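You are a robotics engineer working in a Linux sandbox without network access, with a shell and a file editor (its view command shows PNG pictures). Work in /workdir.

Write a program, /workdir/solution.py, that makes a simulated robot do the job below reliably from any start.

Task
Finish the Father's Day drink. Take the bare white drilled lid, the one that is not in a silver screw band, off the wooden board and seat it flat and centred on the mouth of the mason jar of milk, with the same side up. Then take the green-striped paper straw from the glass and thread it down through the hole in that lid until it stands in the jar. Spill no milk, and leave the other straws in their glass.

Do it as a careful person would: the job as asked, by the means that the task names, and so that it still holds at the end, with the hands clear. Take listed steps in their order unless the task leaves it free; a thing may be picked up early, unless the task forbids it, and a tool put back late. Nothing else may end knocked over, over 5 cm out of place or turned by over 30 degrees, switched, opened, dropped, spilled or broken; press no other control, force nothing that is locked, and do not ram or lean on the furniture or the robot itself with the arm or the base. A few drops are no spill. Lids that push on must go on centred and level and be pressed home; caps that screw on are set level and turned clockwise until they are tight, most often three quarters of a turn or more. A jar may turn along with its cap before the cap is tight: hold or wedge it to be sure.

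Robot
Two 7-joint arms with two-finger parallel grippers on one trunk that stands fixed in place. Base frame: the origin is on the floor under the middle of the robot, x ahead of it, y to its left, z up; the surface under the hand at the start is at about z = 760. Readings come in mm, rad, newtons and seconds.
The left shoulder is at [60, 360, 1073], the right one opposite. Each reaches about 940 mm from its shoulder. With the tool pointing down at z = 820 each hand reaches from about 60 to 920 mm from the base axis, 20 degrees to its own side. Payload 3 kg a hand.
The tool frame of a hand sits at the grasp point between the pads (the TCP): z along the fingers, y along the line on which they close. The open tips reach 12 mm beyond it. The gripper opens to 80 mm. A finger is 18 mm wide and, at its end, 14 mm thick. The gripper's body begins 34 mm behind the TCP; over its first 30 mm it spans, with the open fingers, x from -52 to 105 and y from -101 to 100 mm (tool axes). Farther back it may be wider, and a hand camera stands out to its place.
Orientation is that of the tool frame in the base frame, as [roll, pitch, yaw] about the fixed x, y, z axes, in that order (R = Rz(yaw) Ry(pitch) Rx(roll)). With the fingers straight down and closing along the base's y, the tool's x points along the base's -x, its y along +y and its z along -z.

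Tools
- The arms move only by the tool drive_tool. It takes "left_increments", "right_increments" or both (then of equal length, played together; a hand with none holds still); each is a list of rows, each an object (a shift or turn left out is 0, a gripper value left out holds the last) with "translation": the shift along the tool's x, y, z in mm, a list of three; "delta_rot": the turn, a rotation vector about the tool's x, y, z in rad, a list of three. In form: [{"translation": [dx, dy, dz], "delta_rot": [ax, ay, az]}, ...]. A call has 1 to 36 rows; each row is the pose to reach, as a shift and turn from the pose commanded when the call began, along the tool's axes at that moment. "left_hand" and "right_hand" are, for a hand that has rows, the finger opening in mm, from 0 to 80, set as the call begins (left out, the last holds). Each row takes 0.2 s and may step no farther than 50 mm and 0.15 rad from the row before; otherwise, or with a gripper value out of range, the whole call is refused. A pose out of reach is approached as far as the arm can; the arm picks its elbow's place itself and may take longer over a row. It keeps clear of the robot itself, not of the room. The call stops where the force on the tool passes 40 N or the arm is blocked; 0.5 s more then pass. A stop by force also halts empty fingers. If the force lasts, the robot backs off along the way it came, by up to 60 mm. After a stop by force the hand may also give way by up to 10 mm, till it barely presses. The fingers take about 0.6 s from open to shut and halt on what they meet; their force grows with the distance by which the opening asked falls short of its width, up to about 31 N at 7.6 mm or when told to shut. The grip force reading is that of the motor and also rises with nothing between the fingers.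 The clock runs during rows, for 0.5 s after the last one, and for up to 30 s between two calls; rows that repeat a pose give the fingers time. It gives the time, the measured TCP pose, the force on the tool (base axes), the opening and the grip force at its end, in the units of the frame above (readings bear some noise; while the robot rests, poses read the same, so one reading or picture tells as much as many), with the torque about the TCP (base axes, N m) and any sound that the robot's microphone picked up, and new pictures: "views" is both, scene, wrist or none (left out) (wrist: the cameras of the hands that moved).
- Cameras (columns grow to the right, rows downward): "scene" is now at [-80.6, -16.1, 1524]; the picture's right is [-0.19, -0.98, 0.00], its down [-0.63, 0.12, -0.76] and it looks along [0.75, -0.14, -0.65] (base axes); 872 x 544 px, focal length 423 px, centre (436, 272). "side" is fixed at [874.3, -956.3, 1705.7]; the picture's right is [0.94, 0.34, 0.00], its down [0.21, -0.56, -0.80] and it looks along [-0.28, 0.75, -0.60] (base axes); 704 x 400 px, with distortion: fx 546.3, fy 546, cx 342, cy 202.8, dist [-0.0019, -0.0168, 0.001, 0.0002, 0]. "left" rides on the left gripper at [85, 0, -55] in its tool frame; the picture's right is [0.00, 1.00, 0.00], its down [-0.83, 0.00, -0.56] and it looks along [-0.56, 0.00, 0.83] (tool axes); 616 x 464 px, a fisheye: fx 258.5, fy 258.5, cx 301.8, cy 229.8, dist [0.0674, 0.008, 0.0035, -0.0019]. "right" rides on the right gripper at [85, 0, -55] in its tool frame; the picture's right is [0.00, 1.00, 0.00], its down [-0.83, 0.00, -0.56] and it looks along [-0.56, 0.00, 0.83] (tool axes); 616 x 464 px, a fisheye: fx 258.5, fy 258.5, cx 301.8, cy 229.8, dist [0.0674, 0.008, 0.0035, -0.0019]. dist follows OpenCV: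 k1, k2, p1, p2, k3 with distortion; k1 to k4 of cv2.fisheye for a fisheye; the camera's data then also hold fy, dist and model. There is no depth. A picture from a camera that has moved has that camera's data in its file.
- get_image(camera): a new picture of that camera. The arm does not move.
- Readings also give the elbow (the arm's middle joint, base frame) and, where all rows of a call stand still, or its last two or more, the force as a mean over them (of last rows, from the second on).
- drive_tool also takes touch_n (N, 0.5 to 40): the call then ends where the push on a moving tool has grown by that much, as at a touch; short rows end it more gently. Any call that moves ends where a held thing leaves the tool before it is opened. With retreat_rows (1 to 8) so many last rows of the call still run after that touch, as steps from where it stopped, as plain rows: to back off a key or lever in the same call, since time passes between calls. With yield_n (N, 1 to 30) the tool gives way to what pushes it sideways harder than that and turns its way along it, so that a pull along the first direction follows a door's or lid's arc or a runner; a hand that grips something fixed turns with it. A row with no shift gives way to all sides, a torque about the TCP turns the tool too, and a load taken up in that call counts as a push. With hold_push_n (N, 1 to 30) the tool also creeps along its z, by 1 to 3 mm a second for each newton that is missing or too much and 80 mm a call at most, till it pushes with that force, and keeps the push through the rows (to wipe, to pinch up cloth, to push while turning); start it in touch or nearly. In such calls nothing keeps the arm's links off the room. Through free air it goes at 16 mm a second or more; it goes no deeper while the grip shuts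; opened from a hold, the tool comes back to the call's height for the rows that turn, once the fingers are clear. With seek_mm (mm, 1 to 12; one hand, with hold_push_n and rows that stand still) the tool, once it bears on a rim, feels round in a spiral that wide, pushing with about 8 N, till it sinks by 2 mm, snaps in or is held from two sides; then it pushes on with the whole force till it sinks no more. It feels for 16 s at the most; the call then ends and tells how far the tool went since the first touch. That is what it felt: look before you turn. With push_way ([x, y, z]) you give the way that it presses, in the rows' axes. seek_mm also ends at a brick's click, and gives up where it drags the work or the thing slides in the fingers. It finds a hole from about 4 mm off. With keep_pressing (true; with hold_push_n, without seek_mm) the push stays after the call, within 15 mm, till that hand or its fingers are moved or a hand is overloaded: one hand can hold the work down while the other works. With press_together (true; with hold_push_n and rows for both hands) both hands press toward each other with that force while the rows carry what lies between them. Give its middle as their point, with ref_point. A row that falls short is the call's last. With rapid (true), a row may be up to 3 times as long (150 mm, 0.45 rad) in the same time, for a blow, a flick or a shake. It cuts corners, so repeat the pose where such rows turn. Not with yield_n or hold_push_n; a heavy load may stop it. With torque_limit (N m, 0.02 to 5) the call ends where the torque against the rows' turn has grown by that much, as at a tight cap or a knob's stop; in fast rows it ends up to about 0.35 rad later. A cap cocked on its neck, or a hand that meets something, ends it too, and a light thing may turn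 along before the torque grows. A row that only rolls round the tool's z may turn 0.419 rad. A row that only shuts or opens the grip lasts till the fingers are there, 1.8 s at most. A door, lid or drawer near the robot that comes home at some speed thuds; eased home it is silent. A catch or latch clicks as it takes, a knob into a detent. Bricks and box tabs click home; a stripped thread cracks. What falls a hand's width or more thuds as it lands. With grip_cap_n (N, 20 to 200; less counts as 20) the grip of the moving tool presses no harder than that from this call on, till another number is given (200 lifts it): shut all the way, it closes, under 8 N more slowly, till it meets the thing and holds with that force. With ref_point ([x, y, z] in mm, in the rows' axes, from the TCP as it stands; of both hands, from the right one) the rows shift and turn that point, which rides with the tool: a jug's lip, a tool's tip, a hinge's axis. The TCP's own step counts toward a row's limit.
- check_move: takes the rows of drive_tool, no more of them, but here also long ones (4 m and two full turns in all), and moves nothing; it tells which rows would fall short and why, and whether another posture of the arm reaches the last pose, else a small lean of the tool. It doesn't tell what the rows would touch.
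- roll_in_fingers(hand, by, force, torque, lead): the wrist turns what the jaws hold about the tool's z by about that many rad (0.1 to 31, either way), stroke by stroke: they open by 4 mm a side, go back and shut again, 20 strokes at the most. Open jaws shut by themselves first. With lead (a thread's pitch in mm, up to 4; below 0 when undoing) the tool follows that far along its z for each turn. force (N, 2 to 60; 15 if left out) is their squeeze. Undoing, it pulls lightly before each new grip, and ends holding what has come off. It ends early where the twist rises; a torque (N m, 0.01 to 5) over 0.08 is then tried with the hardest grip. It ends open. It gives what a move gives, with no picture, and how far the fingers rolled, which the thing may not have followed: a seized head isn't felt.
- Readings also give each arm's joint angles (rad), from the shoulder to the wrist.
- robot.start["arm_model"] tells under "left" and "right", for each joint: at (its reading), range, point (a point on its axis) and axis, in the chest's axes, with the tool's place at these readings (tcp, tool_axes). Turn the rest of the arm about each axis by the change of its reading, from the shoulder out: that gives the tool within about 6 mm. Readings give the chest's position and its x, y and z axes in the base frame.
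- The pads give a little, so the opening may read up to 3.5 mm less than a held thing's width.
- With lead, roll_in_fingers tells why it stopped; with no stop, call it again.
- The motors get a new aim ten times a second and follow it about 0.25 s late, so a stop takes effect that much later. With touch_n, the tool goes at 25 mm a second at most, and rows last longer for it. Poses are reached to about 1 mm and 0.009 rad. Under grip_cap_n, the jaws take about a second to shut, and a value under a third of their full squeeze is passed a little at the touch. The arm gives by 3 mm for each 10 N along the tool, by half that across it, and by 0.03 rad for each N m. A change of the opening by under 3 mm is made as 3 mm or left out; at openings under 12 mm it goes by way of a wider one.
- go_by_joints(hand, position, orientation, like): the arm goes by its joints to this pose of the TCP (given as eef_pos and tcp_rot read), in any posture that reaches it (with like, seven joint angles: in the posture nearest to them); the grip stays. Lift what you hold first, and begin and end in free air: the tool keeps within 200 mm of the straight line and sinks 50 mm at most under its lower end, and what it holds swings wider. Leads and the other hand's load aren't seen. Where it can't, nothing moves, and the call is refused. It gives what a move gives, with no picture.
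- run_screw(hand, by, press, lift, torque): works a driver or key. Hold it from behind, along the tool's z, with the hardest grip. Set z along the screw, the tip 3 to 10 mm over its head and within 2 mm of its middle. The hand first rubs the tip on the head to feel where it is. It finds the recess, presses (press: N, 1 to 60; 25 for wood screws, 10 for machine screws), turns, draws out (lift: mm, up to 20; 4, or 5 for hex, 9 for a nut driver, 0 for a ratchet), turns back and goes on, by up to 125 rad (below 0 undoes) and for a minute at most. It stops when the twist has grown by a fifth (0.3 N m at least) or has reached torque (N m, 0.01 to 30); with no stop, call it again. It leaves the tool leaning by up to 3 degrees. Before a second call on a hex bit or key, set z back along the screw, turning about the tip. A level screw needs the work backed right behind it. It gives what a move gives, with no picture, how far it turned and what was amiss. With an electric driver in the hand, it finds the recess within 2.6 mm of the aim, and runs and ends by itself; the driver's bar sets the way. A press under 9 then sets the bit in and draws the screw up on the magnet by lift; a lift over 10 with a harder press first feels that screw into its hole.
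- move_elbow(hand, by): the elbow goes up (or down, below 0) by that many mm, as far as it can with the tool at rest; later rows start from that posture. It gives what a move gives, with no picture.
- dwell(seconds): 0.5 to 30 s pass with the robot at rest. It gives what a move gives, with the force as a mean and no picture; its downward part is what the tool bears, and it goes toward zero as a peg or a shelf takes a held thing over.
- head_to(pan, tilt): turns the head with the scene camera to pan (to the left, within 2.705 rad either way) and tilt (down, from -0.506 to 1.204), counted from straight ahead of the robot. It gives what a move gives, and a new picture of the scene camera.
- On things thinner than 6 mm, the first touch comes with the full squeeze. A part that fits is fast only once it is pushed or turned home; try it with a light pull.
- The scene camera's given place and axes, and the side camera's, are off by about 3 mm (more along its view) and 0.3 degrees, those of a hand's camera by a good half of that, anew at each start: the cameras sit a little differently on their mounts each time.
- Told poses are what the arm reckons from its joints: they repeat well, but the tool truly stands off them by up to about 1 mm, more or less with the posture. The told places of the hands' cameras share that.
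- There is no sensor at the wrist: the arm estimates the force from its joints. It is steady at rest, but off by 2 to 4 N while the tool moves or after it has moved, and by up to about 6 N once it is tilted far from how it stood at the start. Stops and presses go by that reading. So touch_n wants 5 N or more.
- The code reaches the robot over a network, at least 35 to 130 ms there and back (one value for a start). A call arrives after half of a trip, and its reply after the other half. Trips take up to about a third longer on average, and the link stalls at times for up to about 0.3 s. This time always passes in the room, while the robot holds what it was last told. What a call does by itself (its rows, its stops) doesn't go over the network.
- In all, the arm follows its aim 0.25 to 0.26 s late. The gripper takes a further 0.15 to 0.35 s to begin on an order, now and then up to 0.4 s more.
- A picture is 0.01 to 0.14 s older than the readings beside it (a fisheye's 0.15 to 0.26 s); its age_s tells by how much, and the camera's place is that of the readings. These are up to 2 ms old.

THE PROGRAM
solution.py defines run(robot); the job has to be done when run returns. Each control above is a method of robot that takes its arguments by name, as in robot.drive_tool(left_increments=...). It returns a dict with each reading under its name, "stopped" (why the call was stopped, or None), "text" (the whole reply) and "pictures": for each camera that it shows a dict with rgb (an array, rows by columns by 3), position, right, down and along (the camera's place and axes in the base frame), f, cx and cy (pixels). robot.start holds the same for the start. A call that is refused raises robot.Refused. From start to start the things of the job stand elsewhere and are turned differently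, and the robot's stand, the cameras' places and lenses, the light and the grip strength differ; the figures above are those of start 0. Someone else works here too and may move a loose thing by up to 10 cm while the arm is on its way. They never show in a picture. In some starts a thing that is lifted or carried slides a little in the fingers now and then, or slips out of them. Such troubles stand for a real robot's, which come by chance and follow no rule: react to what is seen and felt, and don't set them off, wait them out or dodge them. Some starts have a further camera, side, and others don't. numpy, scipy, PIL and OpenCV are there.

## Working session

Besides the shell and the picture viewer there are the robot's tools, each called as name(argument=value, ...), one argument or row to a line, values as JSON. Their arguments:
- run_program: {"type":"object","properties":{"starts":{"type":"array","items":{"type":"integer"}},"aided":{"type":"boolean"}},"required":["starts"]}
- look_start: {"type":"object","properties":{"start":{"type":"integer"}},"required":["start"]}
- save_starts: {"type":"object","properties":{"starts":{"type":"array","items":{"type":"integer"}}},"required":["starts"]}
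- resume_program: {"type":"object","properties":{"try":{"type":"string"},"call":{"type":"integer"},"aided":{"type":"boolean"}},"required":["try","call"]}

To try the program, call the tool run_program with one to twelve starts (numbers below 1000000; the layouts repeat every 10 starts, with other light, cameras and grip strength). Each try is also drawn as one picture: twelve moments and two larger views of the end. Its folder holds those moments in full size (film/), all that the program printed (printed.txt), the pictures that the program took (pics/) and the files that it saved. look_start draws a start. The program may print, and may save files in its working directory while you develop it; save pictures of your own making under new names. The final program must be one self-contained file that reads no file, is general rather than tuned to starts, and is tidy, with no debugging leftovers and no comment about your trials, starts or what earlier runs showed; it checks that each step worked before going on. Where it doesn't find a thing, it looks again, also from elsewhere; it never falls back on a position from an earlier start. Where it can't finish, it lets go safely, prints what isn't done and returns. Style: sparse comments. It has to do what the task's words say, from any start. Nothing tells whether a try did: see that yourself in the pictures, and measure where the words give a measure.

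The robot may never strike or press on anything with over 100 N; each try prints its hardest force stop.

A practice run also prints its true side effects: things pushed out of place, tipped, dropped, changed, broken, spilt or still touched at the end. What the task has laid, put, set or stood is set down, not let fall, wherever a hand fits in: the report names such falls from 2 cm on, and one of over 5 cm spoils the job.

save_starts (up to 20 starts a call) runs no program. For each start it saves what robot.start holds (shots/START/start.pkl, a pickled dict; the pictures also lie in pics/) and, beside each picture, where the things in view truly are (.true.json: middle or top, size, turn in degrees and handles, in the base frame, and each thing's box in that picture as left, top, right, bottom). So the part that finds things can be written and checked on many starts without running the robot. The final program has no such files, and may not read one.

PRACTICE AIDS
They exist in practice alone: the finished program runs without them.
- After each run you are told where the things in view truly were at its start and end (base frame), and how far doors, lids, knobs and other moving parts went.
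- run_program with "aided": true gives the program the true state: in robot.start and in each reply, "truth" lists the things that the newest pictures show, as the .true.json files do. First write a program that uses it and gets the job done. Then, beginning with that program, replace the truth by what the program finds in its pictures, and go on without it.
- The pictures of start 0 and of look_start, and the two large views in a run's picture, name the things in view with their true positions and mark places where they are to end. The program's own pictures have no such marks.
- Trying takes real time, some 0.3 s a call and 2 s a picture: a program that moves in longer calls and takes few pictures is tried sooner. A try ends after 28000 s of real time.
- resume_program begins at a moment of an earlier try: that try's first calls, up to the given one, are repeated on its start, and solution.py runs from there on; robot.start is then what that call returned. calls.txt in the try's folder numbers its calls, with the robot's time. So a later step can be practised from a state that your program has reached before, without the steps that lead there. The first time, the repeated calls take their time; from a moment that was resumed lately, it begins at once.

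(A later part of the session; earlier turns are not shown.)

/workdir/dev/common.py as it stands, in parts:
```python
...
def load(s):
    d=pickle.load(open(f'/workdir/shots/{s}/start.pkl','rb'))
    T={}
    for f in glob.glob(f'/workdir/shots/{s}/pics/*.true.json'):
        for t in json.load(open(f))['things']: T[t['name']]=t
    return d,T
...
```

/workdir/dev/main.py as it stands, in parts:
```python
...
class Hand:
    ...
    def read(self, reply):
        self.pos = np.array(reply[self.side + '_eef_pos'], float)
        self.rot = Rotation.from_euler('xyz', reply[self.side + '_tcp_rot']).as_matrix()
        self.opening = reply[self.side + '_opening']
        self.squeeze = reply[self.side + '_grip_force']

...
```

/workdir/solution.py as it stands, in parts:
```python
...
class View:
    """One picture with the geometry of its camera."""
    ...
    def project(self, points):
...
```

run_program(
  starts=[60,61,62,63,64,65,66,67,68,69],
)

```text
start 60: the program ran to its end; ended at 220 s after 131 calls; force stops 0; side effects: none; picture: runs/060_start60/film.png
truly, at the start (base frame, mm): drilled jar lid middle [550.0, 170.0, 795.0], turned -90.0 degrees; mason jar middle [461.0, -98.0, 821.0], turned -115.0 degrees; paper straw middle [852.0, -226.0, 858.0], turned -156.0 degrees; bottle cap middle [510.0, -430.0, 977.0], turned -105.0 degrees; screw band middle [653.0, 83.0, 801.0], turned -15.0 degrees; original almond milk bottle middle [510.0, -430.0, 871.0], turned -105.0 degrees; pilot-holed jar lid middle [653.0, 83.0, 796.0], turned -15.0 degrees; drill chuck middle [753.0, 94.0, 796.0], turned to -0.0 degrees (shut 0.0, open 360.0); pine backing board middle [591.0, 240.0, 776.0], turned -90.0 degrees; drill trigger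 middle [842.0, 106.0, 795.0], slid to -0.0 (shut 0.0, open 7.0); drill direction switch middle [849.0, 81.0, 798.0], slid to 4.0 (shut -4.0, open 4.0); drill speed switch middle [815.0, 31.0, 794.0], slid to 0.0 (shut 0.0, open 9.0); cordless drill middle [868.0, 105.0, 794.0], turned 153.0 degrees; centre punch middle [666.0, -348.0, 765.0], turned -15.0 degrees; battery pack middle [916.0, 188.0, 794.0], turned 153.0 degrees; clippers handle middle [663.0, -200.0, 765.0], turned to 20.0 degrees (shut 0.0, open 20.0)
truly, at the end (base frame, mm): drilled jar lid middle [460.0, -99.0, 882.0], turned -90.0 degrees; mason jar middle [461.0, -98.0, 821.0], turned -115.0 degrees; paper straw middle [460.0, -99.0, 863.0], turned -68.0 degrees; bottle cap middle [510.0, -430.0, 977.0], turned -105.0 degrees; original almond milk bottle middle [510.0, -430.0, 871.0], turned -105.0 degrees; chalk marker middle [532.0, 531.0, 768.0], turned -86.0 degrees; marker cap middle [582.0, 535.0, 768.0], turned -86.0 degrees; tall chalkboard sticker middle [491.0, 610.0, 761.0], turned -94.0 degrees; pine backing board middle [591.0, 240.0, 776.0], turned -90.0 degrees
truly, parts that move: drill chuck turns from 0 (shut) to 360 (open) degrees: -0 at the start, -0 to -0 on the way, -0 at the end; drill trigger slides from 0 (shut) to 7 (open) mm: -0 at the start, -0 to -0 on the way, -0 at the end; drill direction switch slides from -4 (shut) to 4 (open) mm: 4 at the start, 4 to 4 on the way, 4 at the end; drill speed switch slides from 0 (shut) to 9 (open) mm: 0 at the start, 0 to 0 on the way, 0 at the end; clippers handle turns from 0 (shut) to 20 (open) degrees: 20 at the start, 20 to 20 on the way, 20 at the end

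start 61: the program ran to its end; ended at 267 s after 136 calls; force stops 0; side effects: none; picture: runs/060_start61/film.png
truly, at the start (base frame, mm): drilled jar lid middle [650.0, 220.0, 795.0], turned -90.0 degrees; mason jar middle [604.0, -231.0, 821.0], turned -24.0 degrees; paper straw middle [952.0, -176.0, 858.0], turned -156.0 degrees; bottle cap middle [610.0, -380.0, 977.0], turned -105.0 degrees; original almond milk bottle middle [610.0, -380.0, 871.0], turned -105.0 degrees; pine backing board middle [691.0, 290.0, 776.0], turned -90.0 degrees; screw band middle [753.0, 133.0, 801.0], turned -15.0 degrees; pilot-holed jar lid middle [753.0, 133.0, 796.0], turned -15.0 degrees
truly, at the end (base frame, mm): drilled jar lid middle [603.0, -230.0, 882.0], turned -60.0 degrees; mason jar middle [604.0, -231.0, 821.0], turned -24.0 degrees; paper straw middle [603.0, -230.0, 863.0], turned -68.0 degrees; bottle cap middle [610.0, -380.0, 977.0], turned -105.0 degrees; original almond milk bottle middle [610.0, -380.0, 871.0], turned -105.0 degrees; chalk marker middle [632.0, 581.0, 768.0], turned -86.0 degrees
truly, parts that move: clippers handle turns from 0 (shut) to 20 (open) degrees: 20 at the start, 20 to 20 on the way, 20 at the end; kitchen scale tare button slides from 0 (shut) to 2 (open) mm: -0 at the start, -0 to -0 on the way, -0 at the end; drill chuck turns from 0 (shut) to 360 (open) degrees: -0 at the start, -0 to -0 on the way, -0 at the end; drill trigger slides from 0 (shut) to 7 (open) mm: -0 at the start, -0 to -0 on the way, -0 at the end; drill direction switch slides from -4 (shut) to 4 (open) mm: 4 at the start, 4 to 4 on the way, 4 at the end; drill speed switch slides from 0 (shut) to 9 (open) mm: 0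 at the start, 0 to 0 on the way, 0 at the end

start 62: the program ran to its end; ended at 184 s after 105 calls; force stops 0; side effects: none; picture: runs/060_start62/film.png
truly, at the start (base frame, mm): drilled jar lid middle [550.0, 220.0, 795.0], turned -90.0 degrees; mason jar middle [466.0, -124.0, 821.0], turned 103.0 degrees; paper straw middle [852.0, -176.0, 858.0], turned -156.0 degrees; bottle cap middle [510.0, -380.0, 977.0], turned -105.0 degrees; original almond milk bottle middle [510.0, -380.0, 871.0], turned -105.0 degrees; screw band middle [653.0, 133.0, 801.0], turned -15.0 degrees; pilot-holed jar lid middle [653.0, 133.0, 796.0], turned -15.0 degrees; drill chuck middle [753.0, 144.0, 796.0], turned to -0.0 degrees (shut 0.0, open 360.0); centre punch middle [666.0, -298.0, 765.0], turned -15.0 degrees; drill speed switch middle [815.0, 81.0, 794.0], slid to 0.0 (shut 0.0, open 9.0); drill trigger middle [842.0, 156.0, 795.0], slid to -0.0 (shut 0.0, open 7.0); drill direction switch middle [849.0, 131.0, 798.0], slid to 4.0 (shut -4.0, open 4.0); kitchen scale tare button middle [664.0, -520.0, 779.0], slid to -0.0 (shut 0.0, open 2.0); pine backing board middle [591.0, 290.0, 776.0], turned -90.0 degrees; cordless drill middle [868.0, 155.0, 794.0], turned 153.0 degrees; kitchen scale middle [750.0, -465.0, 769.0], turned -90.0 degrees
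truly, at the end (base frame, mm): drilled jar lid middle [466.0, -124.0, 882.0], turned -90.0 degrees; mason jar middle [466.0, -124.0, 821.0], turned 103.0 degrees; paper straw middle [466.0, -124.0, 863.0], turned -68.0 degrees; bottle cap middle [510.0, -380.0, 977.0], turned -105.0 degrees; original almond milk bottle middle [510.0, -380.0, 871.0], turned -105.0 degrees; chalk marker middle [532.0, 581.0, 768.0], turned -86.0 degrees; pine backing board middle [591.0, 290.0, 776.0], turned -90.0 degrees; marker cap middle [582.0, 585.0, 768.0], turned -86.0 degrees; kitchen scale tare button middle [664.0, -520.0, 779.0], slid to -0.0 (shut 0.0, open 2.0)
truly, parts that move: drill chuck turns from 0 (shut) to 360 (open) degrees: -0 at the start, -0 to -0 on the way, -0 at the end; drill speed switch slides from 0 (shut) to 9 (open) mm: 0 at the start, 0 to 0 on the way, 0 at the end; drill trigger slides from 0 (shut) to 7 (open) mm: -0 at the start, -0 to -0 on the way, -0 at the end; drill direction switch slides from -4 (shut) to 4 (open) mm: 4 at the start, 4 to 4 on the way, 4 at the end; kitchen scale tare button slides from 0 (shut) to 2 (open) mm: -0 at the start, -0 to -0 on the way, -0 at the end; clippers handle turns from 0 (shut) to 20 (open) degrees: 20 at the start, 20 to 20 on the way, 20 at the end

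start 63: the program ran to its end; ended at 198 s after 112 calls; force stops 0; side effects: none; picture: runs/060_start63/film.png
truly, at the start (base frame, mm): drilled jar lid middle [600.0, 170.0, 795.0], turned -90.0 degrees; mason jar middle [515.0, -103.0, 821.0], turned 158.0 degrees; paper straw middle [902.0, -226.0, 858.0], turned -156.0 degrees; bottle cap middle [560.0, -430.0, 977.0], turned -105.0 degrees; pine backing board middle [641.0, 240.0, 776.0], turned -90.0 degrees; original almond milk bottle middle [560.0, -430.0, 871.0], turned -105.0 degrees; screw band middle [703.0, 83.0, 801.0], turned -15.0 degrees; pilot-holed jar lid middle [703.0, 83.0, 796.0], turned -15.0 degrees
truly, at the end (base frame, mm): drilled jar lid middle [515.0, -103.0, 882.0], turned -90.0 degrees; mason jar middle [515.0, -103.0, 821.0], turned 158.0 degrees; paper straw middle [515.0, -103.0, 863.0], turned -67.0 degrees; bottle cap middle [560.0, -430.0, 977.0], turned -105.0 degrees; original almond milk bottle middle [560.0, -430.0, 871.0], turned -105.0 degrees; chalk marker middle [582.0, 531.0, 768.0], turned -86.0 degrees; tall chalkboard sticker middle [541.0, 610.0, 761.0], turned -94.0 degrees; marker cap middle [632.0, 535.0, 768.0], turned -86.0 degrees
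truly, parts that move: clippers handle turns from 0 (shut) to 20 (open) degrees: 20 at the start, 20 to 20 on the way, 20 at the end; drill chuck turns from 0 (shut) to 360 (open) degrees: -0 at the start, -0 to -0 on the way, -0 at the end; drill speed switch slides from 0 (shut) to 9 (open) mm: 0 at the start, 0 to 0 on the way, 0 at the end; drill direction switch slides from -4 (shut) to 4 (open) mm: 4 at the start, 4 to 4 on the way, 4 at the end; drill trigger slides from 0 (shut) to 7 (open) mm: -0 at the start, -0 to -0 on the way, -0 at the end; kitchen scale tare button slides from 0 (shut) to 2 (open) mm: -0 at the start, -0 to -0 on the way, -0 at the end

start 64: the program ran to its end; ended at 197 s after 109 calls; force stops 0; side effects: none; picture: runs/060_start64/film.png
truly, at the start (base frame, mm): drilled jar lid middle [550.0, 220.0, 795.0], turned -90.0 degrees; mason jar middle [525.0, -175.0, 821.0], turned -49.0 degrees; paper straw middle [852.0, -176.0, 858.0], turned -156.0 degrees; bottle cap middle [510.0, -380.0, 977.0], turned -105.0 degrees; screw band middle [653.0, 133.0, 801.0], turned -15.0 degrees; pilot-holed jar lid middle [653.0, 133.0, 796.0], turned -15.0 degrees; original almond milk bottle middle [510.0, -380.0, 871.0], turned -105.0 degrees; drill chuck middle [753.0, 144.0, 796.0], turned to -0.0 degrees (shut 0.0, open 360.0); pine backing board middle [591.0, 290.0, 776.0], turned -90.0 degrees; drill speed switch middle [815.0, 80.0, 794.0], slid to 0.0 (shut 0.0, open 9.0); drill trigger middle [842.0, 155.0, 795.0], slid to -0.0 (shut 0.0, open 7.0); drill direction switch middle [849.0, 131.0, 798.0], slid to 4.0 (shut -4.0, open 4.0); cordless drill middle [868.0, 155.0, 794.0], turned 153.0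 degrees; clippers handle middle [663.0, -150.0, 765.0], turned to 20.0 degrees (shut 0.0, open 20.0); centre punch middle [666.0, -298.0, 765.0], turned -15.0 degrees; wire clippers middle [699.0, -162.0, 765.0], turned 70.0 degrees
truly, at the end (base frame, mm): drilled jar lid middle [523.0, -175.0, 882.0], turned -90.0 degrees; mason jar middle [525.0, -175.0, 821.0], turned -49.0 degrees; paper straw middle [524.0, -175.0, 863.0], turned -68.0 degrees; bottle cap middle [510.0, -380.0, 977.0], turned -105.0 degrees; original almond milk bottle middle [510.0, -380.0, 871.0], turned -105.0 degrees; chalk marker middle [532.0, 581.0, 768.0], turned -86.0 degrees; pine backing board middle [591.0, 290.0, 776.0], turned -90.0 degrees; marker cap middle [583.0, 585.0, 768.0], turned -86.0 degrees; kitchen scale tare button middle [664.0, -520.0, 779.0], slid to -0.0 (shut 0.0, open 2.0)
truly, parts that move: drill chuck turns from 0 (shut) to 360 (open) degrees: -0 at the start, -0 to -0 on the way, -0 at the end; drill speed switch slides from 0 (shut) to 9 (open) mm: 0 at the start, 0 to 0 on the way, 0 at the end; drill trigger slides from 0 (shut) to 7 (open) mm: -0 at the start, -0 to -0 on the way, -0 at the end; drill direction switch slides from -4 (shut) to 4 (open) mm: 4 at the start, 4 to 4 on the way, 4 at the end; clippers handle turns from 0 (shut) to 20 (open) degrees: 20 at the start, 20 to 20 on the way, 20 at the end; kitchen scale tare button slides from 0 (shut) to 2 (open) mm: -0 at the start, -0 to -0 on the way, -0 at the end

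start 65: the program ran to its end; ended at 193 s after 120 calls; force stops 0; side effects: none; picture: runs/060_start65/film.png
truly, at the start (base frame, mm): drilled jar lid middle [600.0, 170.0, 795.0], turned -90.0 degrees; mason jar middle [512.0, -81.0, 821.0], turned 7.0 degrees; paper straw middle [902.0, -226.0, 858.0], turned -156.0 degrees; bottle cap middle [560.0, -430.0, 977.0], turned -105.0 degrees; screw band middle [703.0, 83.0, 801.0], turned -15.0 degrees; pilot-holed jar lid middle [703.0, 83.0, 796.0], turned -15.0 degrees; pine backing board middle [641.0, 240.0, 776.0], turned -90.0 degrees; original almond milk bottle middle [560.0, -430.0, 871.0], turned -105.0 degrees; drill chuck middle [803.0, 94.0, 796.0], turned to -0.0 degrees (shut 0.0, open 360.0)
truly, at the end (base frame, mm): drilled jar lid middle [512.0, -80.0, 882.0], turned -89.0 degrees; mason jar middle [512.0, -81.0, 821.0], turned 7.0 degrees; paper straw middle [512.0, -81.0, 863.0], turned -67.0 degrees; bottle cap middle [560.0, -430.0, 977.0], turned -105.0 degrees; original almond milk bottle middle [560.0, -430.0, 871.0], turned -105.0 degrees; chalk marker middle [582.0, 531.0, 768.0], turned -86.0 degrees; tall chalkboard sticker middle [541.0, 610.0, 761.0], turned -94.0 degrees; marker cap middle [632.0, 535.0, 768.0], turned -86.0 degrees
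truly, parts that move: drill chuck turns from 0 (shut) to 360 (open) degrees: -0 at the start, -0 to -0 on the way, -0 at the end; clippers handle turns from 0 (shut) to 20 (open) degrees: 20 at the start, 20 to 20 on the way, 20 at the end; drill speed switch slides from 0 (shut) to 9 (open) mm: 0 at the start, 0 to 0 on the way, 0 at the end; drill direction switch slides from -4 (shut) to 4 (open) mm: 4 at the start, 4 to 4 on the way, 4 at the end; drill trigger slides from 0 (shut) to 7 (open) mm: -0 at the start, -0 to -0 on the way, -0 at the end; kitchen scale tare button slides from 0 (shut) to 2 (open) mm: -0 at the start, -0 to -0 on the way, -0 at the end

start 66: the program ran to its end; ended at 162 s after 88 calls; force stops 0; side effects: none; picture: runs/060_start66/film.png
truly, at the start (base frame, mm): drilled jar lid middle [600.0, 220.0, 795.0], turned -90.0 degrees; mason jar middle [495.0, -94.0, 821.0], turned -82.0 degrees; paper straw middle [902.0, -176.0, 858.0], turned -156.0 degrees; bottle cap middle [560.0, -380.0, 977.0], turned -105.0 degrees; original almond milk bottle middle [560.0, -380.0, 871.0], turned -105.0 degrees; screw band middle [703.0, 133.0, 801.0], turned -15.0 degrees; pilot-holed jar lid middle [703.0, 133.0, 796.0], turned -15.0 degrees; centre punch middle [716.0, -298.0, 765.0], turned -15.0 degrees
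truly, at the end (base frame, mm): drilled jar lid middle [495.0, -95.0, 882.0], turned -90.0 degrees; mason jar middle [495.0, -94.0, 821.0], turned -82.0 degrees; paper straw middle [495.0, -95.0, 863.0], turned -84.0 degrees; bottle cap middle [560.0, -380.0, 977.0], turned -105.0 degrees; original almond milk bottle middle [560.0, -380.0, 871.0], turned -105.0 degrees; chalk marker middle [582.0, 581.0, 768.0], turned -86.0 degrees; pine backing board middle [641.0, 290.0, 776.0], turned -90.0 degrees
truly, parts that move: clippers handle turns from 0 (shut) to 20 (open) degrees: 20 at the start, 20 to 20 on the way, 20 at the end; drill chuck turns from 0 (shut) to 360 (open) degrees: -0 at the start, -0 to -0 on the way, -0 at the end; drill speed switch slides from 0 (shut) to 9 (open) mm: 0 at the start, 0 to 0 on the way, 0 at the end; drill trigger slides from 0 (shut) to 7 (open) mm: -0 at the start, -0 to -0 on the way, -0 at the end; drill direction switch slides from -4 (shut) to 4 (open) mm: 4 at the start, 4 to 4 on the way, 4 at the end; kitchen scale tare button slides from 0 (shut) to 2 (open) mm: -0 at the start, -0 to -0 on the way, -0 at the end

start 67: the program ran to its end; ended at 164 s after 92 calls; force stops 0; side effects: none; picture: runs/060_start67/film.png
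truly, at the start (base frame, mm): drilled jar lid middle [600.0, 170.0, 795.0], turned -90.0 degrees; mason jar middle [480.0, -78.0, 821.0], turned 159.0 degrees; paper straw middle [902.0, -226.0, 858.0], turned -156.0 degrees; bottle cap middle [560.0, -430.0, 977.0], turned -105.0 degrees; original almond milk bottle middle [560.0, -430.0, 871.0], turned -105.0 degrees; centre punch middle [716.0, -348.0, 765.0], turned -15.0 degrees; clippers handle middle [713.0, -200.0, 765.0], turned to 20.0 degrees (shut 0.0, open 20.0); wire clippers middle [749.0, -211.0, 765.0], turned 70.0 degrees; paper straw middle [903.0, -193.0, 859.0], turned 110.0 degrees; pine backing board middle [641.0, 240.0, 776.0], turned -90.0 degrees; screw band middle [703.0, 83.0, 801.0], turned -15.0 degrees; pilot-holed jar lid middle [703.0, 83.0, 796.0], turned -15.0 degrees; paper straw middle [937.0, -227.0, 859.0], turned -70.0 degrees; paper straw middle [938.0, -194.0, 858.0], turned 24.0 degrees; straw glass middle [920.0, -210.0, 813.0], turned -90.0 degrees; drill chuck middle [803.0, 94.0, 796.0], turned to -0.0 degrees (shut 0.0, open 360.0)
truly, at the end (base frame, mm): drilled jar lid middle [480.0, -77.0, 882.0], turned -90.0 degrees; mason jar middle [480.0, -78.0, 821.0], turned 159.0 degrees; paper straw middle [480.0, -76.0, 864.0], turned -67.0 degrees; bottle cap middle [560.0, -430.0, 977.0], turned -105.0 degrees; original almond milk bottle middle [560.0, -430.0, 871.0], turned -105.0 degrees; chalk marker middle [582.0, 531.0, 768.0], turned -86.0 degrees; tall chalkboard sticker middle [541.0, 610.0, 761.0], turned -94.0 degrees; marker cap middle [632.0, 535.0, 768.0], turned -86.0 degrees
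truly, parts that move: clippers handle turns from 0 (shut) to 20 (open) degrees: 20 at the start, 20 to 20 on the way, 20 at the end; drill chuck turns from 0 (shut) to 360 (open) degrees: -0 at the start, -0 to -0 on the way, -0 at the end; drill speed switch slides from 0 (shut) to 9 (open) mm: 0 at the start, 0 to 0 on the way, 0 at the end; drill trigger slides from 0 (shut) to 7 (open) mm: -0 at the start, -0 to -0 on the way, -0 at the end; drill direction switch slides from -4 (shut) to 4 (open) mm: 4 at the start, 4 to 4 on the way, 4 at the end; kitchen scale tare button slides from 0 (shut) to 2 (open) mm: -0 at the start, -0 to -0 on the way, -0 at the end

start 68: the program ran to its end; ended at 208 s after 125 calls; force stops 0; side effects: none; picture: runs/060_start68/film.png
truly, at the start (base frame, mm): drilled jar lid middle [550.0, 220.0, 795.0], turned -90.0 degrees; mason jar middle [456.0, -59.0, 821.0], turned -114.0 degrees; paper straw middle [852.0, -176.0, 858.0], turned -156.0 degrees; bottle cap middle [510.0, -380.0, 977.0], turned -105.0 degrees; original almond milk bottle middle [510.0, -380.0, 871.0], turned -105.0 degrees; centre punch middle [666.0, -298.0, 765.0], turned -15.0 degrees; clippers handle middle [663.0, -150.0, 765.0], turned to 20.0 degrees (shut 0.0, open 20.0); wire clippers middle [699.0, -161.0, 765.0], turned 70.0 degrees; paper straw middle [853.0, -143.0, 859.0], turned 110.0 degrees; paper straw middle [887.0, -177.0, 859.0], turned -70.0 degrees; screw band middle [653.0, 133.0, 801.0], turned -15.0 degrees; pine backing board middle [591.0, 290.0, 776.0], turned -90.0 degrees; pilot-holed jar lid middle [653.0, 133.0, 796.0], turned -15.0 degrees; paper straw middle [888.0, -144.0, 858.0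], turned 24.0 degrees
truly, at the end (base frame, mm): drilled jar lid middle [455.0, -59.0, 882.0], turned -90.0 degrees; mason jar middle [456.0, -59.0, 821.0], turned -114.0 degrees; paper straw middle [454.0, -59.0, 863.0], turned -67.0 degrees; bottle cap middle [510.0, -380.0, 977.0], turned -105.0 degrees; original almond milk bottle middle [510.0, -380.0, 871.0], turned -105.0 degrees; chalk marker middle [532.0, 581.0, 768.0], turned -86.0 degrees; pine backing board middle [591.0, 290.0, 776.0], turned -90.0 degrees; marker cap middle [582.0, 585.0, 768.0], turned -86.0 degrees; kitchen scale tare button middle [664.0, -520.0, 779.0], slid to -0.0 (shut 0.0, open 2.0)
truly, parts that move: clippers handle turns from 0 (shut) to 20 (open) degrees: 20 at the start, 20 to 20 on the way, 20 at the end; kitchen scale tare button slides from 0 (shut) to 2 (open) mm: -0 at the start, -0 to -0 on the way, -0 at the end; drill chuck turns from 0 (shut) to 360 (open) degrees: -0 at the start, -0 to -0 on the way, -0 at the end; drill speed switch slides from 0 (shut) to 9 (open) mm: 0 at the start, 0 to 0 on the way, 0 at the end; drill trigger slides from 0 (shut) to 7 (open) mm: -0 at the start, -0 to -0 on the way, -0 at the end; drill direction switch slides from -4 (shut) to 4 (open) mm: 4 at the start, 4 to 4 on the way, 4 at the end

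start 69: the program ran to its end; ended at 165 s after 94 calls; force stops 0; side effects: none; picture: runs/060_start69/film.png
truly, at the start (base frame, mm): drilled jar lid middle [650.0, 170.0, 795.0], turned -90.0 degrees; mason jar middle [680.0, -78.0, 821.0], turned 109.0 degrees; paper straw middle [952.0, -226.0, 858.0], turned -156.0 degrees; bottle cap middle [610.0, -430.0, 977.0], turned -105.0 degrees; original almond milk bottle middle [610.0, -430.0, 871.0], turned -105.0 degrees; clippers handle middle [763.0, -200.0, 765.0], turned to 20.0 degrees (shut 0.0, open 20.0); centre punch middle [766.0, -348.0, 765.0], turned -15.0 degrees; wire clippers middle [799.0, -211.0, 765.0], turned 70.0 degrees; pine backing board middle [691.0, 240.0, 776.0], turned -90.0 degrees; screw band middle [753.0, 83.0, 801.0], turned -15.0 degrees; pilot-holed jar lid middle [753.0, 83.0, 796.0], turned -15.0 degrees
truly, at the end (base frame, mm): drilled jar lid middle [680.0, -79.0, 882.0], turned -90.0 degrees; mason jar middle [680.0, -78.0, 821.0], turned 109.0 degrees; paper straw middle [680.0, -79.0, 863.0], turned -67.0 degrees; bottle cap middle [610.0, -430.0, 977.0], turned -105.0 degrees; original almond milk bottle middle [610.0, -430.0, 871.0], turned -105.0 degrees; chalk marker middle [632.0, 531.0, 768.0], turned -86.0 degrees
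truly, parts that move: clippers handle turns from 0 (shut) to 20 (open) degrees: 20 at the start, 20 to 20 on the way, 20 at the end; drill chuck turns from 0 (shut) to 360 (open) degrees: -0 at the start, -0 to -0 on the way, -0 at the end; drill speed switch slides from 0 (shut) to 9 (open) mm: 0 at the start, 0 to 0 on the way, 0 at the end; drill trigger slides from 0 (shut) to 7 (open) mm: -0 at the start, -0 to -0 on the way, -0 at the end; drill direction switch slides from -4 (shut) to 4 (open) mm: 4 at the start, 4 to 4 on the way, 4 at the end; kitchen scale tare button slides from 0 (shut) to 2 (open) mm: -0 at the start, -0 to -0 on the way, -0 at the end
```

```bash
cd /workdir && md5sum solution.py dev/main.py && for d in runs/060_start6*; do echo "== $d: $(wc -c < $d/printed.txt) bytes printed"; cat $d/printed.txt; done; ls runs/060_start64 runs/060_start64/film; head -30 runs/060_start64/calls.txt | cut -c1-200
```

```text
1859636aa263819d491f488a52ddb41f  solution.py
1859636aa263819d491f488a52ddb41f  dev/main.py
== runs/060_start60: 0 bytes printed
== runs/060_start61: 0 bytes printed
== runs/060_start62: 0 bytes printed
== runs/060_start63: 0 bytes printed
== runs/060_start64: 0 bytes printed
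== runs/060_start65: 0 bytes printed
== runs/060_start66: 0 bytes printed
== runs/060_start67: 0 bytes printed
== runs/060_start68: 0 bytes printed
== runs/060_start69: 0 bytes printed
runs/060_start64:
calls.txt
film
film.png
pics
printed.txt
solution.py

runs/060_start64/film:
00_0s.png
01_11s.png
02_37s.png
03_50s.png
04_64s.png
05_88s.png
06_99s.png
07_119s.png
08_134s.png
09_150s.png
10_179s.png
11_197s.png
1 2.1 s drive_tool
2 2.9 s go_by_joints
3 5.3 s drive_tool
4 5.3 s get_image
5 11.1 s drive_tool
6 11.2 s get_image
7 14.2 s drive_tool
8 14.2 s get_image
9 21.1 s drive_tool
10 21.1 s get_image
11 27.6 s drive_tool
12 27.6 s get_image
13 29.6 s drive_tool
14 37.4 s drive_tool
15 38.9 s drive_tool
16 39.0 s get_image
17 41.0 s drive_tool
18 43.4 s drive_tool
19 44.4 s drive_tool
20 46.2 s drive_tool
21 49.7 s drive_tool
22 49.8 s get_image
23 51.7 s drive_tool
24 53.1 s drive_tool
25 54.3 s drive_tool
26 59.0 s drive_tool
27 59.1 s get_image
28 64.5 s drive_tool
29 64.5 s get_image
30 66.7 s drive_tool
```

View /workdir/runs/060_start64/film.png

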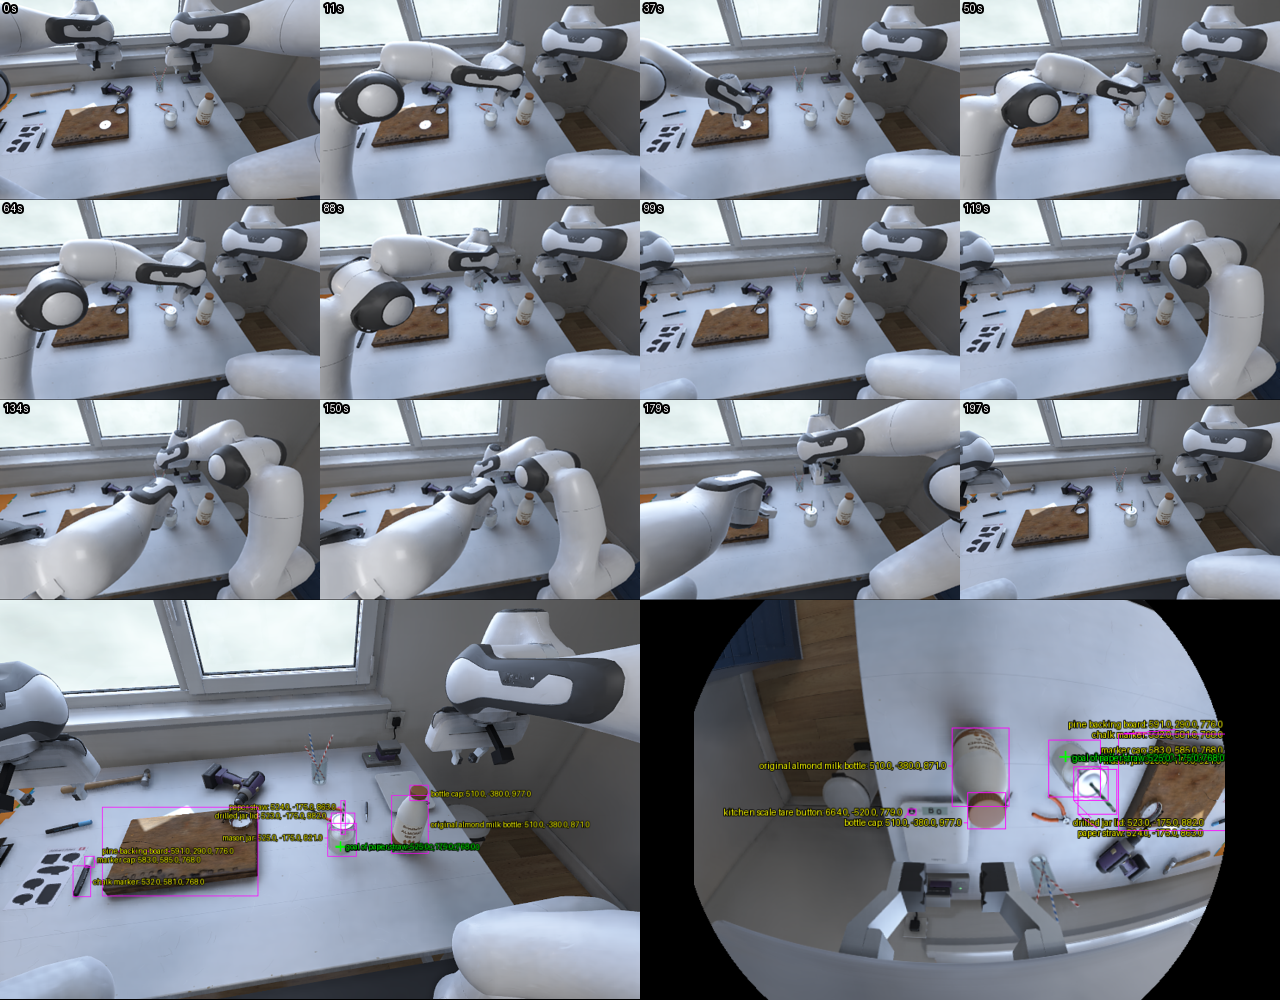

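```bash
cd /workdir && ls runs/060_start60/pics | head -8; python3 - <<'E'
import json,glob,os
f=sorted(glob.glob('/workdir/runs/060_start60/pics/*.json'))
print(len(f)); print(open(f[6]).read()[:600])
E
for s in 60 61 62 63 64 65 66 67 68 69; do python3 - $s <<'E'
import json,glob,sys,os
s=sys.argv[1]
out=[]
for f in sorted(glob.glob(f'/workdir/runs/060_start{s}/pics/*.json')):
    if 'true' in f: continue
    n=os.path.basename(f)[:-5]
    if n.startswith('000'): continue
    d=json.load(open(f)); p=d['position']
    out.append(f"{int(n[:3])}{n[4]}({p[0]:.0f},{p[1]:.0f},{p[2]:.0f})")
print(s,' '.join(out)); print()
E
done
```

```text
000_left.json
000_left.png
000_right.json
000_right.png
000_scene.json
000_scene.png
000_side.json
000_side.png
42
{"position": [459.0, -11.6, 955.8], "right": [1.0, -0.0045, -0.0028], "down": [-0.0021, -0.8274, 0.5617], "along": [-0.0048, -0.5616, -0.8274], "f": 258.5, "cx": 301.8, "cy": 229.8, "fy": 258.5, "dist": [0.0674, 0.008, 0.0035, -0.0019], "model": "fisheye", "age_s": 0.196}
60 5l(457,-100,1074) 8l(459,-97,1073) 10l(459,-12,956) 13l(546,171,1001) 16l(548,171,1000) 21l(548,256,896) 29l(459,-12,954) 35l(459,-98,1088) 38l(458,-98,1087) 43r(701,-342,1130) 45r(571,-201,1130) 48r(701,-61,1130) 51r(836,-237,1090) 53r(795,-344,1053) 56r(692,-291,1016) 59r(461,-185,1153) 63l(323,42,978) 67r(715,-276,977) 113r(464,-188,1154) 114l(322,42,978) 116r(461,-180,1127) 117l(322,42,978) 119r(462,-182,1104) 121r(462,-182,1140) 122l(322,42,978) 125r(462,-181,1105) 127r(462,-180,1145) 128l(322,42,978) 130r(462,-180,1106) 132r(461,-180,1148) 133l(322,42,978) 136r(462,-181,1105) 138r(462,-181,1093) 139l(322,42,978) 146r(461,-186,1153) 151r(550,-103,1087) 153r(465,-188,1087) 155r(379,-103,1088)

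61 5r(606,-234,1073) 8r(607,-233,1073) 10r(606,-147,955) 15l(650,218,999) 18l(648,223,1000) 23l(649,305,895) 41s(-91,-24,1509) 42l(454,201,1185) 43r(456,-201,1185) 48r(609,174,1000) 51r(608,175,1000) 58r(650,249,895) 67r(605,-147,954) 73r(605,-233,1086) 76r(608,-233,1087) 79r(608,-147,982) 85r(606,-147,954) 91r(607,-231,1087) 94r(607,-232,1087) 96r(701,-341,1130) 98r(571,-200,1130) 100r(701,-60,1130) 103r(934,-185,1094) 105r(884,-288,1057) 107r(787,-227,1020) 111r(606,-316,1154) 114l(465,-88,977) 118r(813,-224,973) 137r(606,-317,1154) 138l(465,-88,977) 140r(605,-316,1119) 141l(465,-88,977) 143r(605,-318,1103) 145r(605,-317,1092) 146l(465,-88,977) 153r(605,-316,1154) 157r(692,-232,1087) 160r(606,-317,1087) 162r(522,-232,1087)

62 5l(465,-125,1073) 8l(464,-124,1074) 10l(464,-37,956) 13l(549,220,1001) 16l(549,219,1000) 21l(548,306,896) 29l(463,-37,954) 35l(465,-123,1087) 38l(463,-125,1087) 43r(701,-341,1130) 45r(570,-201,1130) 48r(701,-61,1130) 51r(838,-184,1091) 53r(794,-289,1054) 56r(694,-235,1017) 59r(465,-210,1154) 63l(326,21,978) 67r(712,-224,975) 104r(467,-209,1154) 105l(326,21,978) 107r(467,-212,1104) 109r(467,-213,1092) 110l(326,21,978) 118r(465,-210,1154) 123r(552,-125,1088) 125r(467,-210,1087) 127r(382,-125,1087)

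63 5l(511,-104,1073) 8l(516,-100,1073) 10l(514,-15,955) 13l(596,170,1001) 16l(602,173,1000) 21l(599,258,895) 29l(514,-16,954) 35l(515,-101,1088) 38l(516,-100,1088) 43r(699,-341,1130) 45r(569,-202,1130) 48r(699,-61,1130) 51r(880,-235,1093) 53r(836,-340,1056) 56r(736,-285,1018) 59r(514,-188,1154) 63l(375,39,978) 67r(759,-276,974) 106r(513,-193,1154) 107l(375,39,978) 110r(514,-192,1106) 112r(514,-192,1129) 113l(375,39,978) 115r(514,-191,1105) 117r(514,-191,1093) 118l(375,39,978) 126r(514,-188,1154) 130r(598,-106,1087) 133r(512,-192,1087) 135r(428,-106,1087)

64 5l(525,-180,1073) 8l(526,-178,1074) 10l(526,-92,955) 13l(550,217,1001) 16l(551,216,1000) 21l(552,303,895) 29l(527,-92,952) 35l(526,-176,1087) 38l(528,-178,1087) 42l(527,-90,982) 48l(525,-91,954) 54l(527,-177,1087) 57l(525,-179,1088) 62r(700,-339,1131) 64r(570,-199,1131) 67r(702,-58,1131) 70r(837,-181,1095) 72r(795,-286,1058) 75r(693,-233,1020) 78r(526,-260,1154) 82l(388,-30,977) 86r(712,-221,979) 106r(525,-255,1154) 107l(388,-29,978) 109r(524,-255,1130) 110l(388,-29,978) 112r(524,-255,1106) 114r(525,-255,1094) 115l(388,-29,977) 123r(524,-260,1154) 127r(612,-170,1087) 130r(526,-255,1086) 132r(441,-170,1088)

65 4l(512,-82,1073) 7l(512,-83,1074) 9l(511,4,955) 12l(600,168,1000) 15l(601,168,1000) 20l(599,255,895) 28l(512,2,953) 34l(510,-81,1087) 37l(512,-83,1087) 42r(701,-341,1130) 44r(571,-200,1130) 47r(701,-61,1130) 50r(890,-234,1091) 52r(844,-339,1055) 55r(744,-283,1019) 58r(512,-166,1153) 62l(375,62,977) 66r(764,-276,976) 116r(516,-167,1154) 117l(375,62,977) 119r(513,-162,1123) 120l(375,62,977) 123r(514,-162,1106) 125r(514,-162,1094) 126l(375,62,977) 133r(512,-166,1154) 138r(601,-81,1087) 140r(516,-167,1087) 142r(431,-82,1087)

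66 4l(496,-97,1072) 8l(495,-98,1072) 10l(496,-10,954) 13l(599,216,1000) 16l(601,216,1000) 21l(601,304,895) 29l(495,-9,953) 35l(495,-98,1087) 38l(495,-100,1087) 43r(701,-339,1130) 45r(571,-199,1130) 48r(701,-59,1130) 51r(885,-178,1101) 53r(836,-282,1065) 56r(738,-222,1028) 59r(496,-180,1155) 63l(358,51,975) 67r(762,-221,978) 78r(497,-176,1154) 79l(358,51,975) 81r(496,-175,1107) 83r(496,-175,1135) 84l(358,51,975) 87r(497,-175,1105) 89r(496,-175,1093) 90l(358,51,975) 97r(496,-180,1154) 102r(581,-91,1086) 104r(498,-176,1086) 107r(412,-91,1087)

67 5l(477,-80,1073) 8l(477,-76,1073) 10l(478,8,956) 13l(599,174,1001) 16l(595,171,1000) 21l(599,256,895) 29l(478,8,954) 35l(480,-79,1088) 38l(476,-77,1087) 43r(701,-341,1130) 46r(570,-201,1131) 48r(701,-61,1130) 51r(885,-233,1094) 53r(839,-338,1057) 56r(739,-279,1020) 59r(481,-163,1154) 63l(339,63,978) 67r(760,-272,976) 85r(480,-166,1154) 86l(339,64,977) 88r(481,-164,1125) 89l(339,64,977) 91r(481,-163,1105) 93r(481,-163,1093) 94l(339,64,977) 102r(481,-164,1154) 107r(567,-81,1086) 109r(481,-166,1087) 111r(395,-81,1087)

68 5l(456,-61,1073) 8l(454,-57,1074) 10l(455,28,955) 13l(549,221,1000) 16l(547,221,1001) 21l(548,306,896) 29l(455,27,954) 35l(454,-57,1088) 38l(454,-57,1087) 43r(701,-342,1130) 45r(571,-202,1130) 48r(701,-62,1129) 51r(840,-187,1091) 53r(796,-292,1054) 56r(695,-237,1017) 59r(455,-144,1154) 63l(317,85,978) 67r(713,-228,977) 117r(458,-147,1155) 118l(316,85,978) 121r(457,-148,1122) 122l(316,85,978) 124r(456,-147,1104) 126r(456,-146,1132) 127l(316,85,978) 129r(456,-146,1105) 132r(457,-146,1093) 133l(316,85,978) 140r(455,-144,1154) 145r(543,-61,1087) 147r(458,-146,1087) 149r(373,-62,1087)

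69 5l(678,-81,1073) 7l(682,-74,1073) 10l(682,-73,1073) 12l(680,10,955) 15l(649,164,1000) 17l(651,174,1001) 20l(652,175,1001) 25l(651,258,896) 33l(680,8,954) 39l(681,-76,1088) 42l(681,-74,1088) 47r(698,-341,1130) 49r(569,-201,1130) 52r(699,-61,1131) 55r(926,-240,1097) 57r(880,-344,1058) 60r(782,-286,1020) 63r(680,-164,1154) 67l(542,63,977) 71r(809,-275,977) 87r(682,-168,1155) 88l(542,64,978) 90r(679,-168,1120) 91l(542,63,978) 93r(680,-168,1102) 96r(680,-168,1090) 97l(542,64,978) 104r(679,-164,1154) 109r(765,-83,1087) 111r(680,-168,1088) 114r(595,-83,1087)
```

```bash
cd /workdir && mkdir -p pics && python3 - <<'E'
import glob,json,numpy as np,cv2,sys
sys.path.insert(0,'/workdir')
from PIL import Image
import solution as S
jars={60:(461,-98),61:(604,-231),62:(466,-124),63:(515,-103),64:(525,-175),65:(512,-81),66:(495,-94),67:(480,-78),68:(456,-59),69:(680,-78)}
tiles=[]
for s,j in jars.items():
    f=sorted(x for x in glob.glob(f'runs/060_start{s}/pics/*_right.png'))[-2]
    d=json.load(open(f[:-4]+'.json')); d['rgb']=np.array(Image.open(f).convert('RGB'))
    u,v=S.View(d).project(np.array([j[0],j[1],890.])).astype(int)
    t=cv2.resize(d['rgb'][max(v-80,0):v+80,u-65:u+65],(260,320),interpolation=cv2.INTER_CUBIC)
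    cv2.putText(t,str(s),(4,20),0,0.7,(255,255,0),2); tiles.append(t)
Image.fromarray(np.vstack([np.hstack(tiles[:5]),np.hstack(tiles[5:])])).save('pics/final_ends.png')
E
rm -rf __pycache__; md5sum solution.py runs/060_start6*/solution.py | cut -c1-32 | sort | uniq -c
```

```text
     11 1859636aa263819d491f488a52ddb41f
```

View /workdir/pics/final_ends.png

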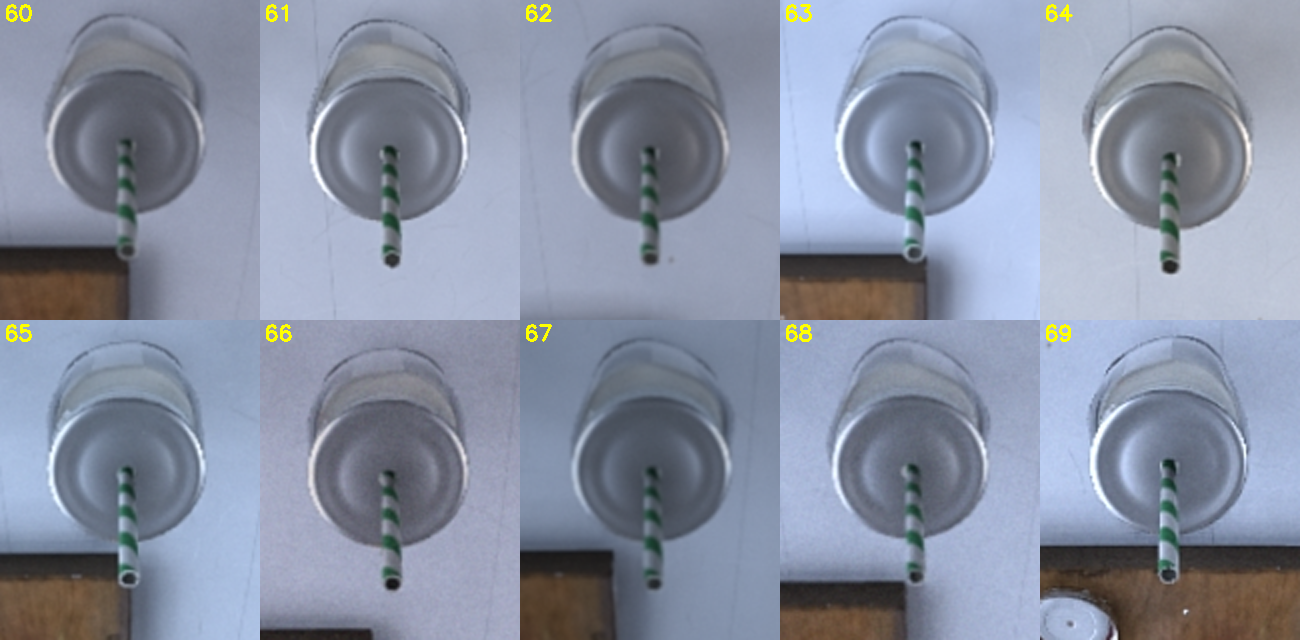

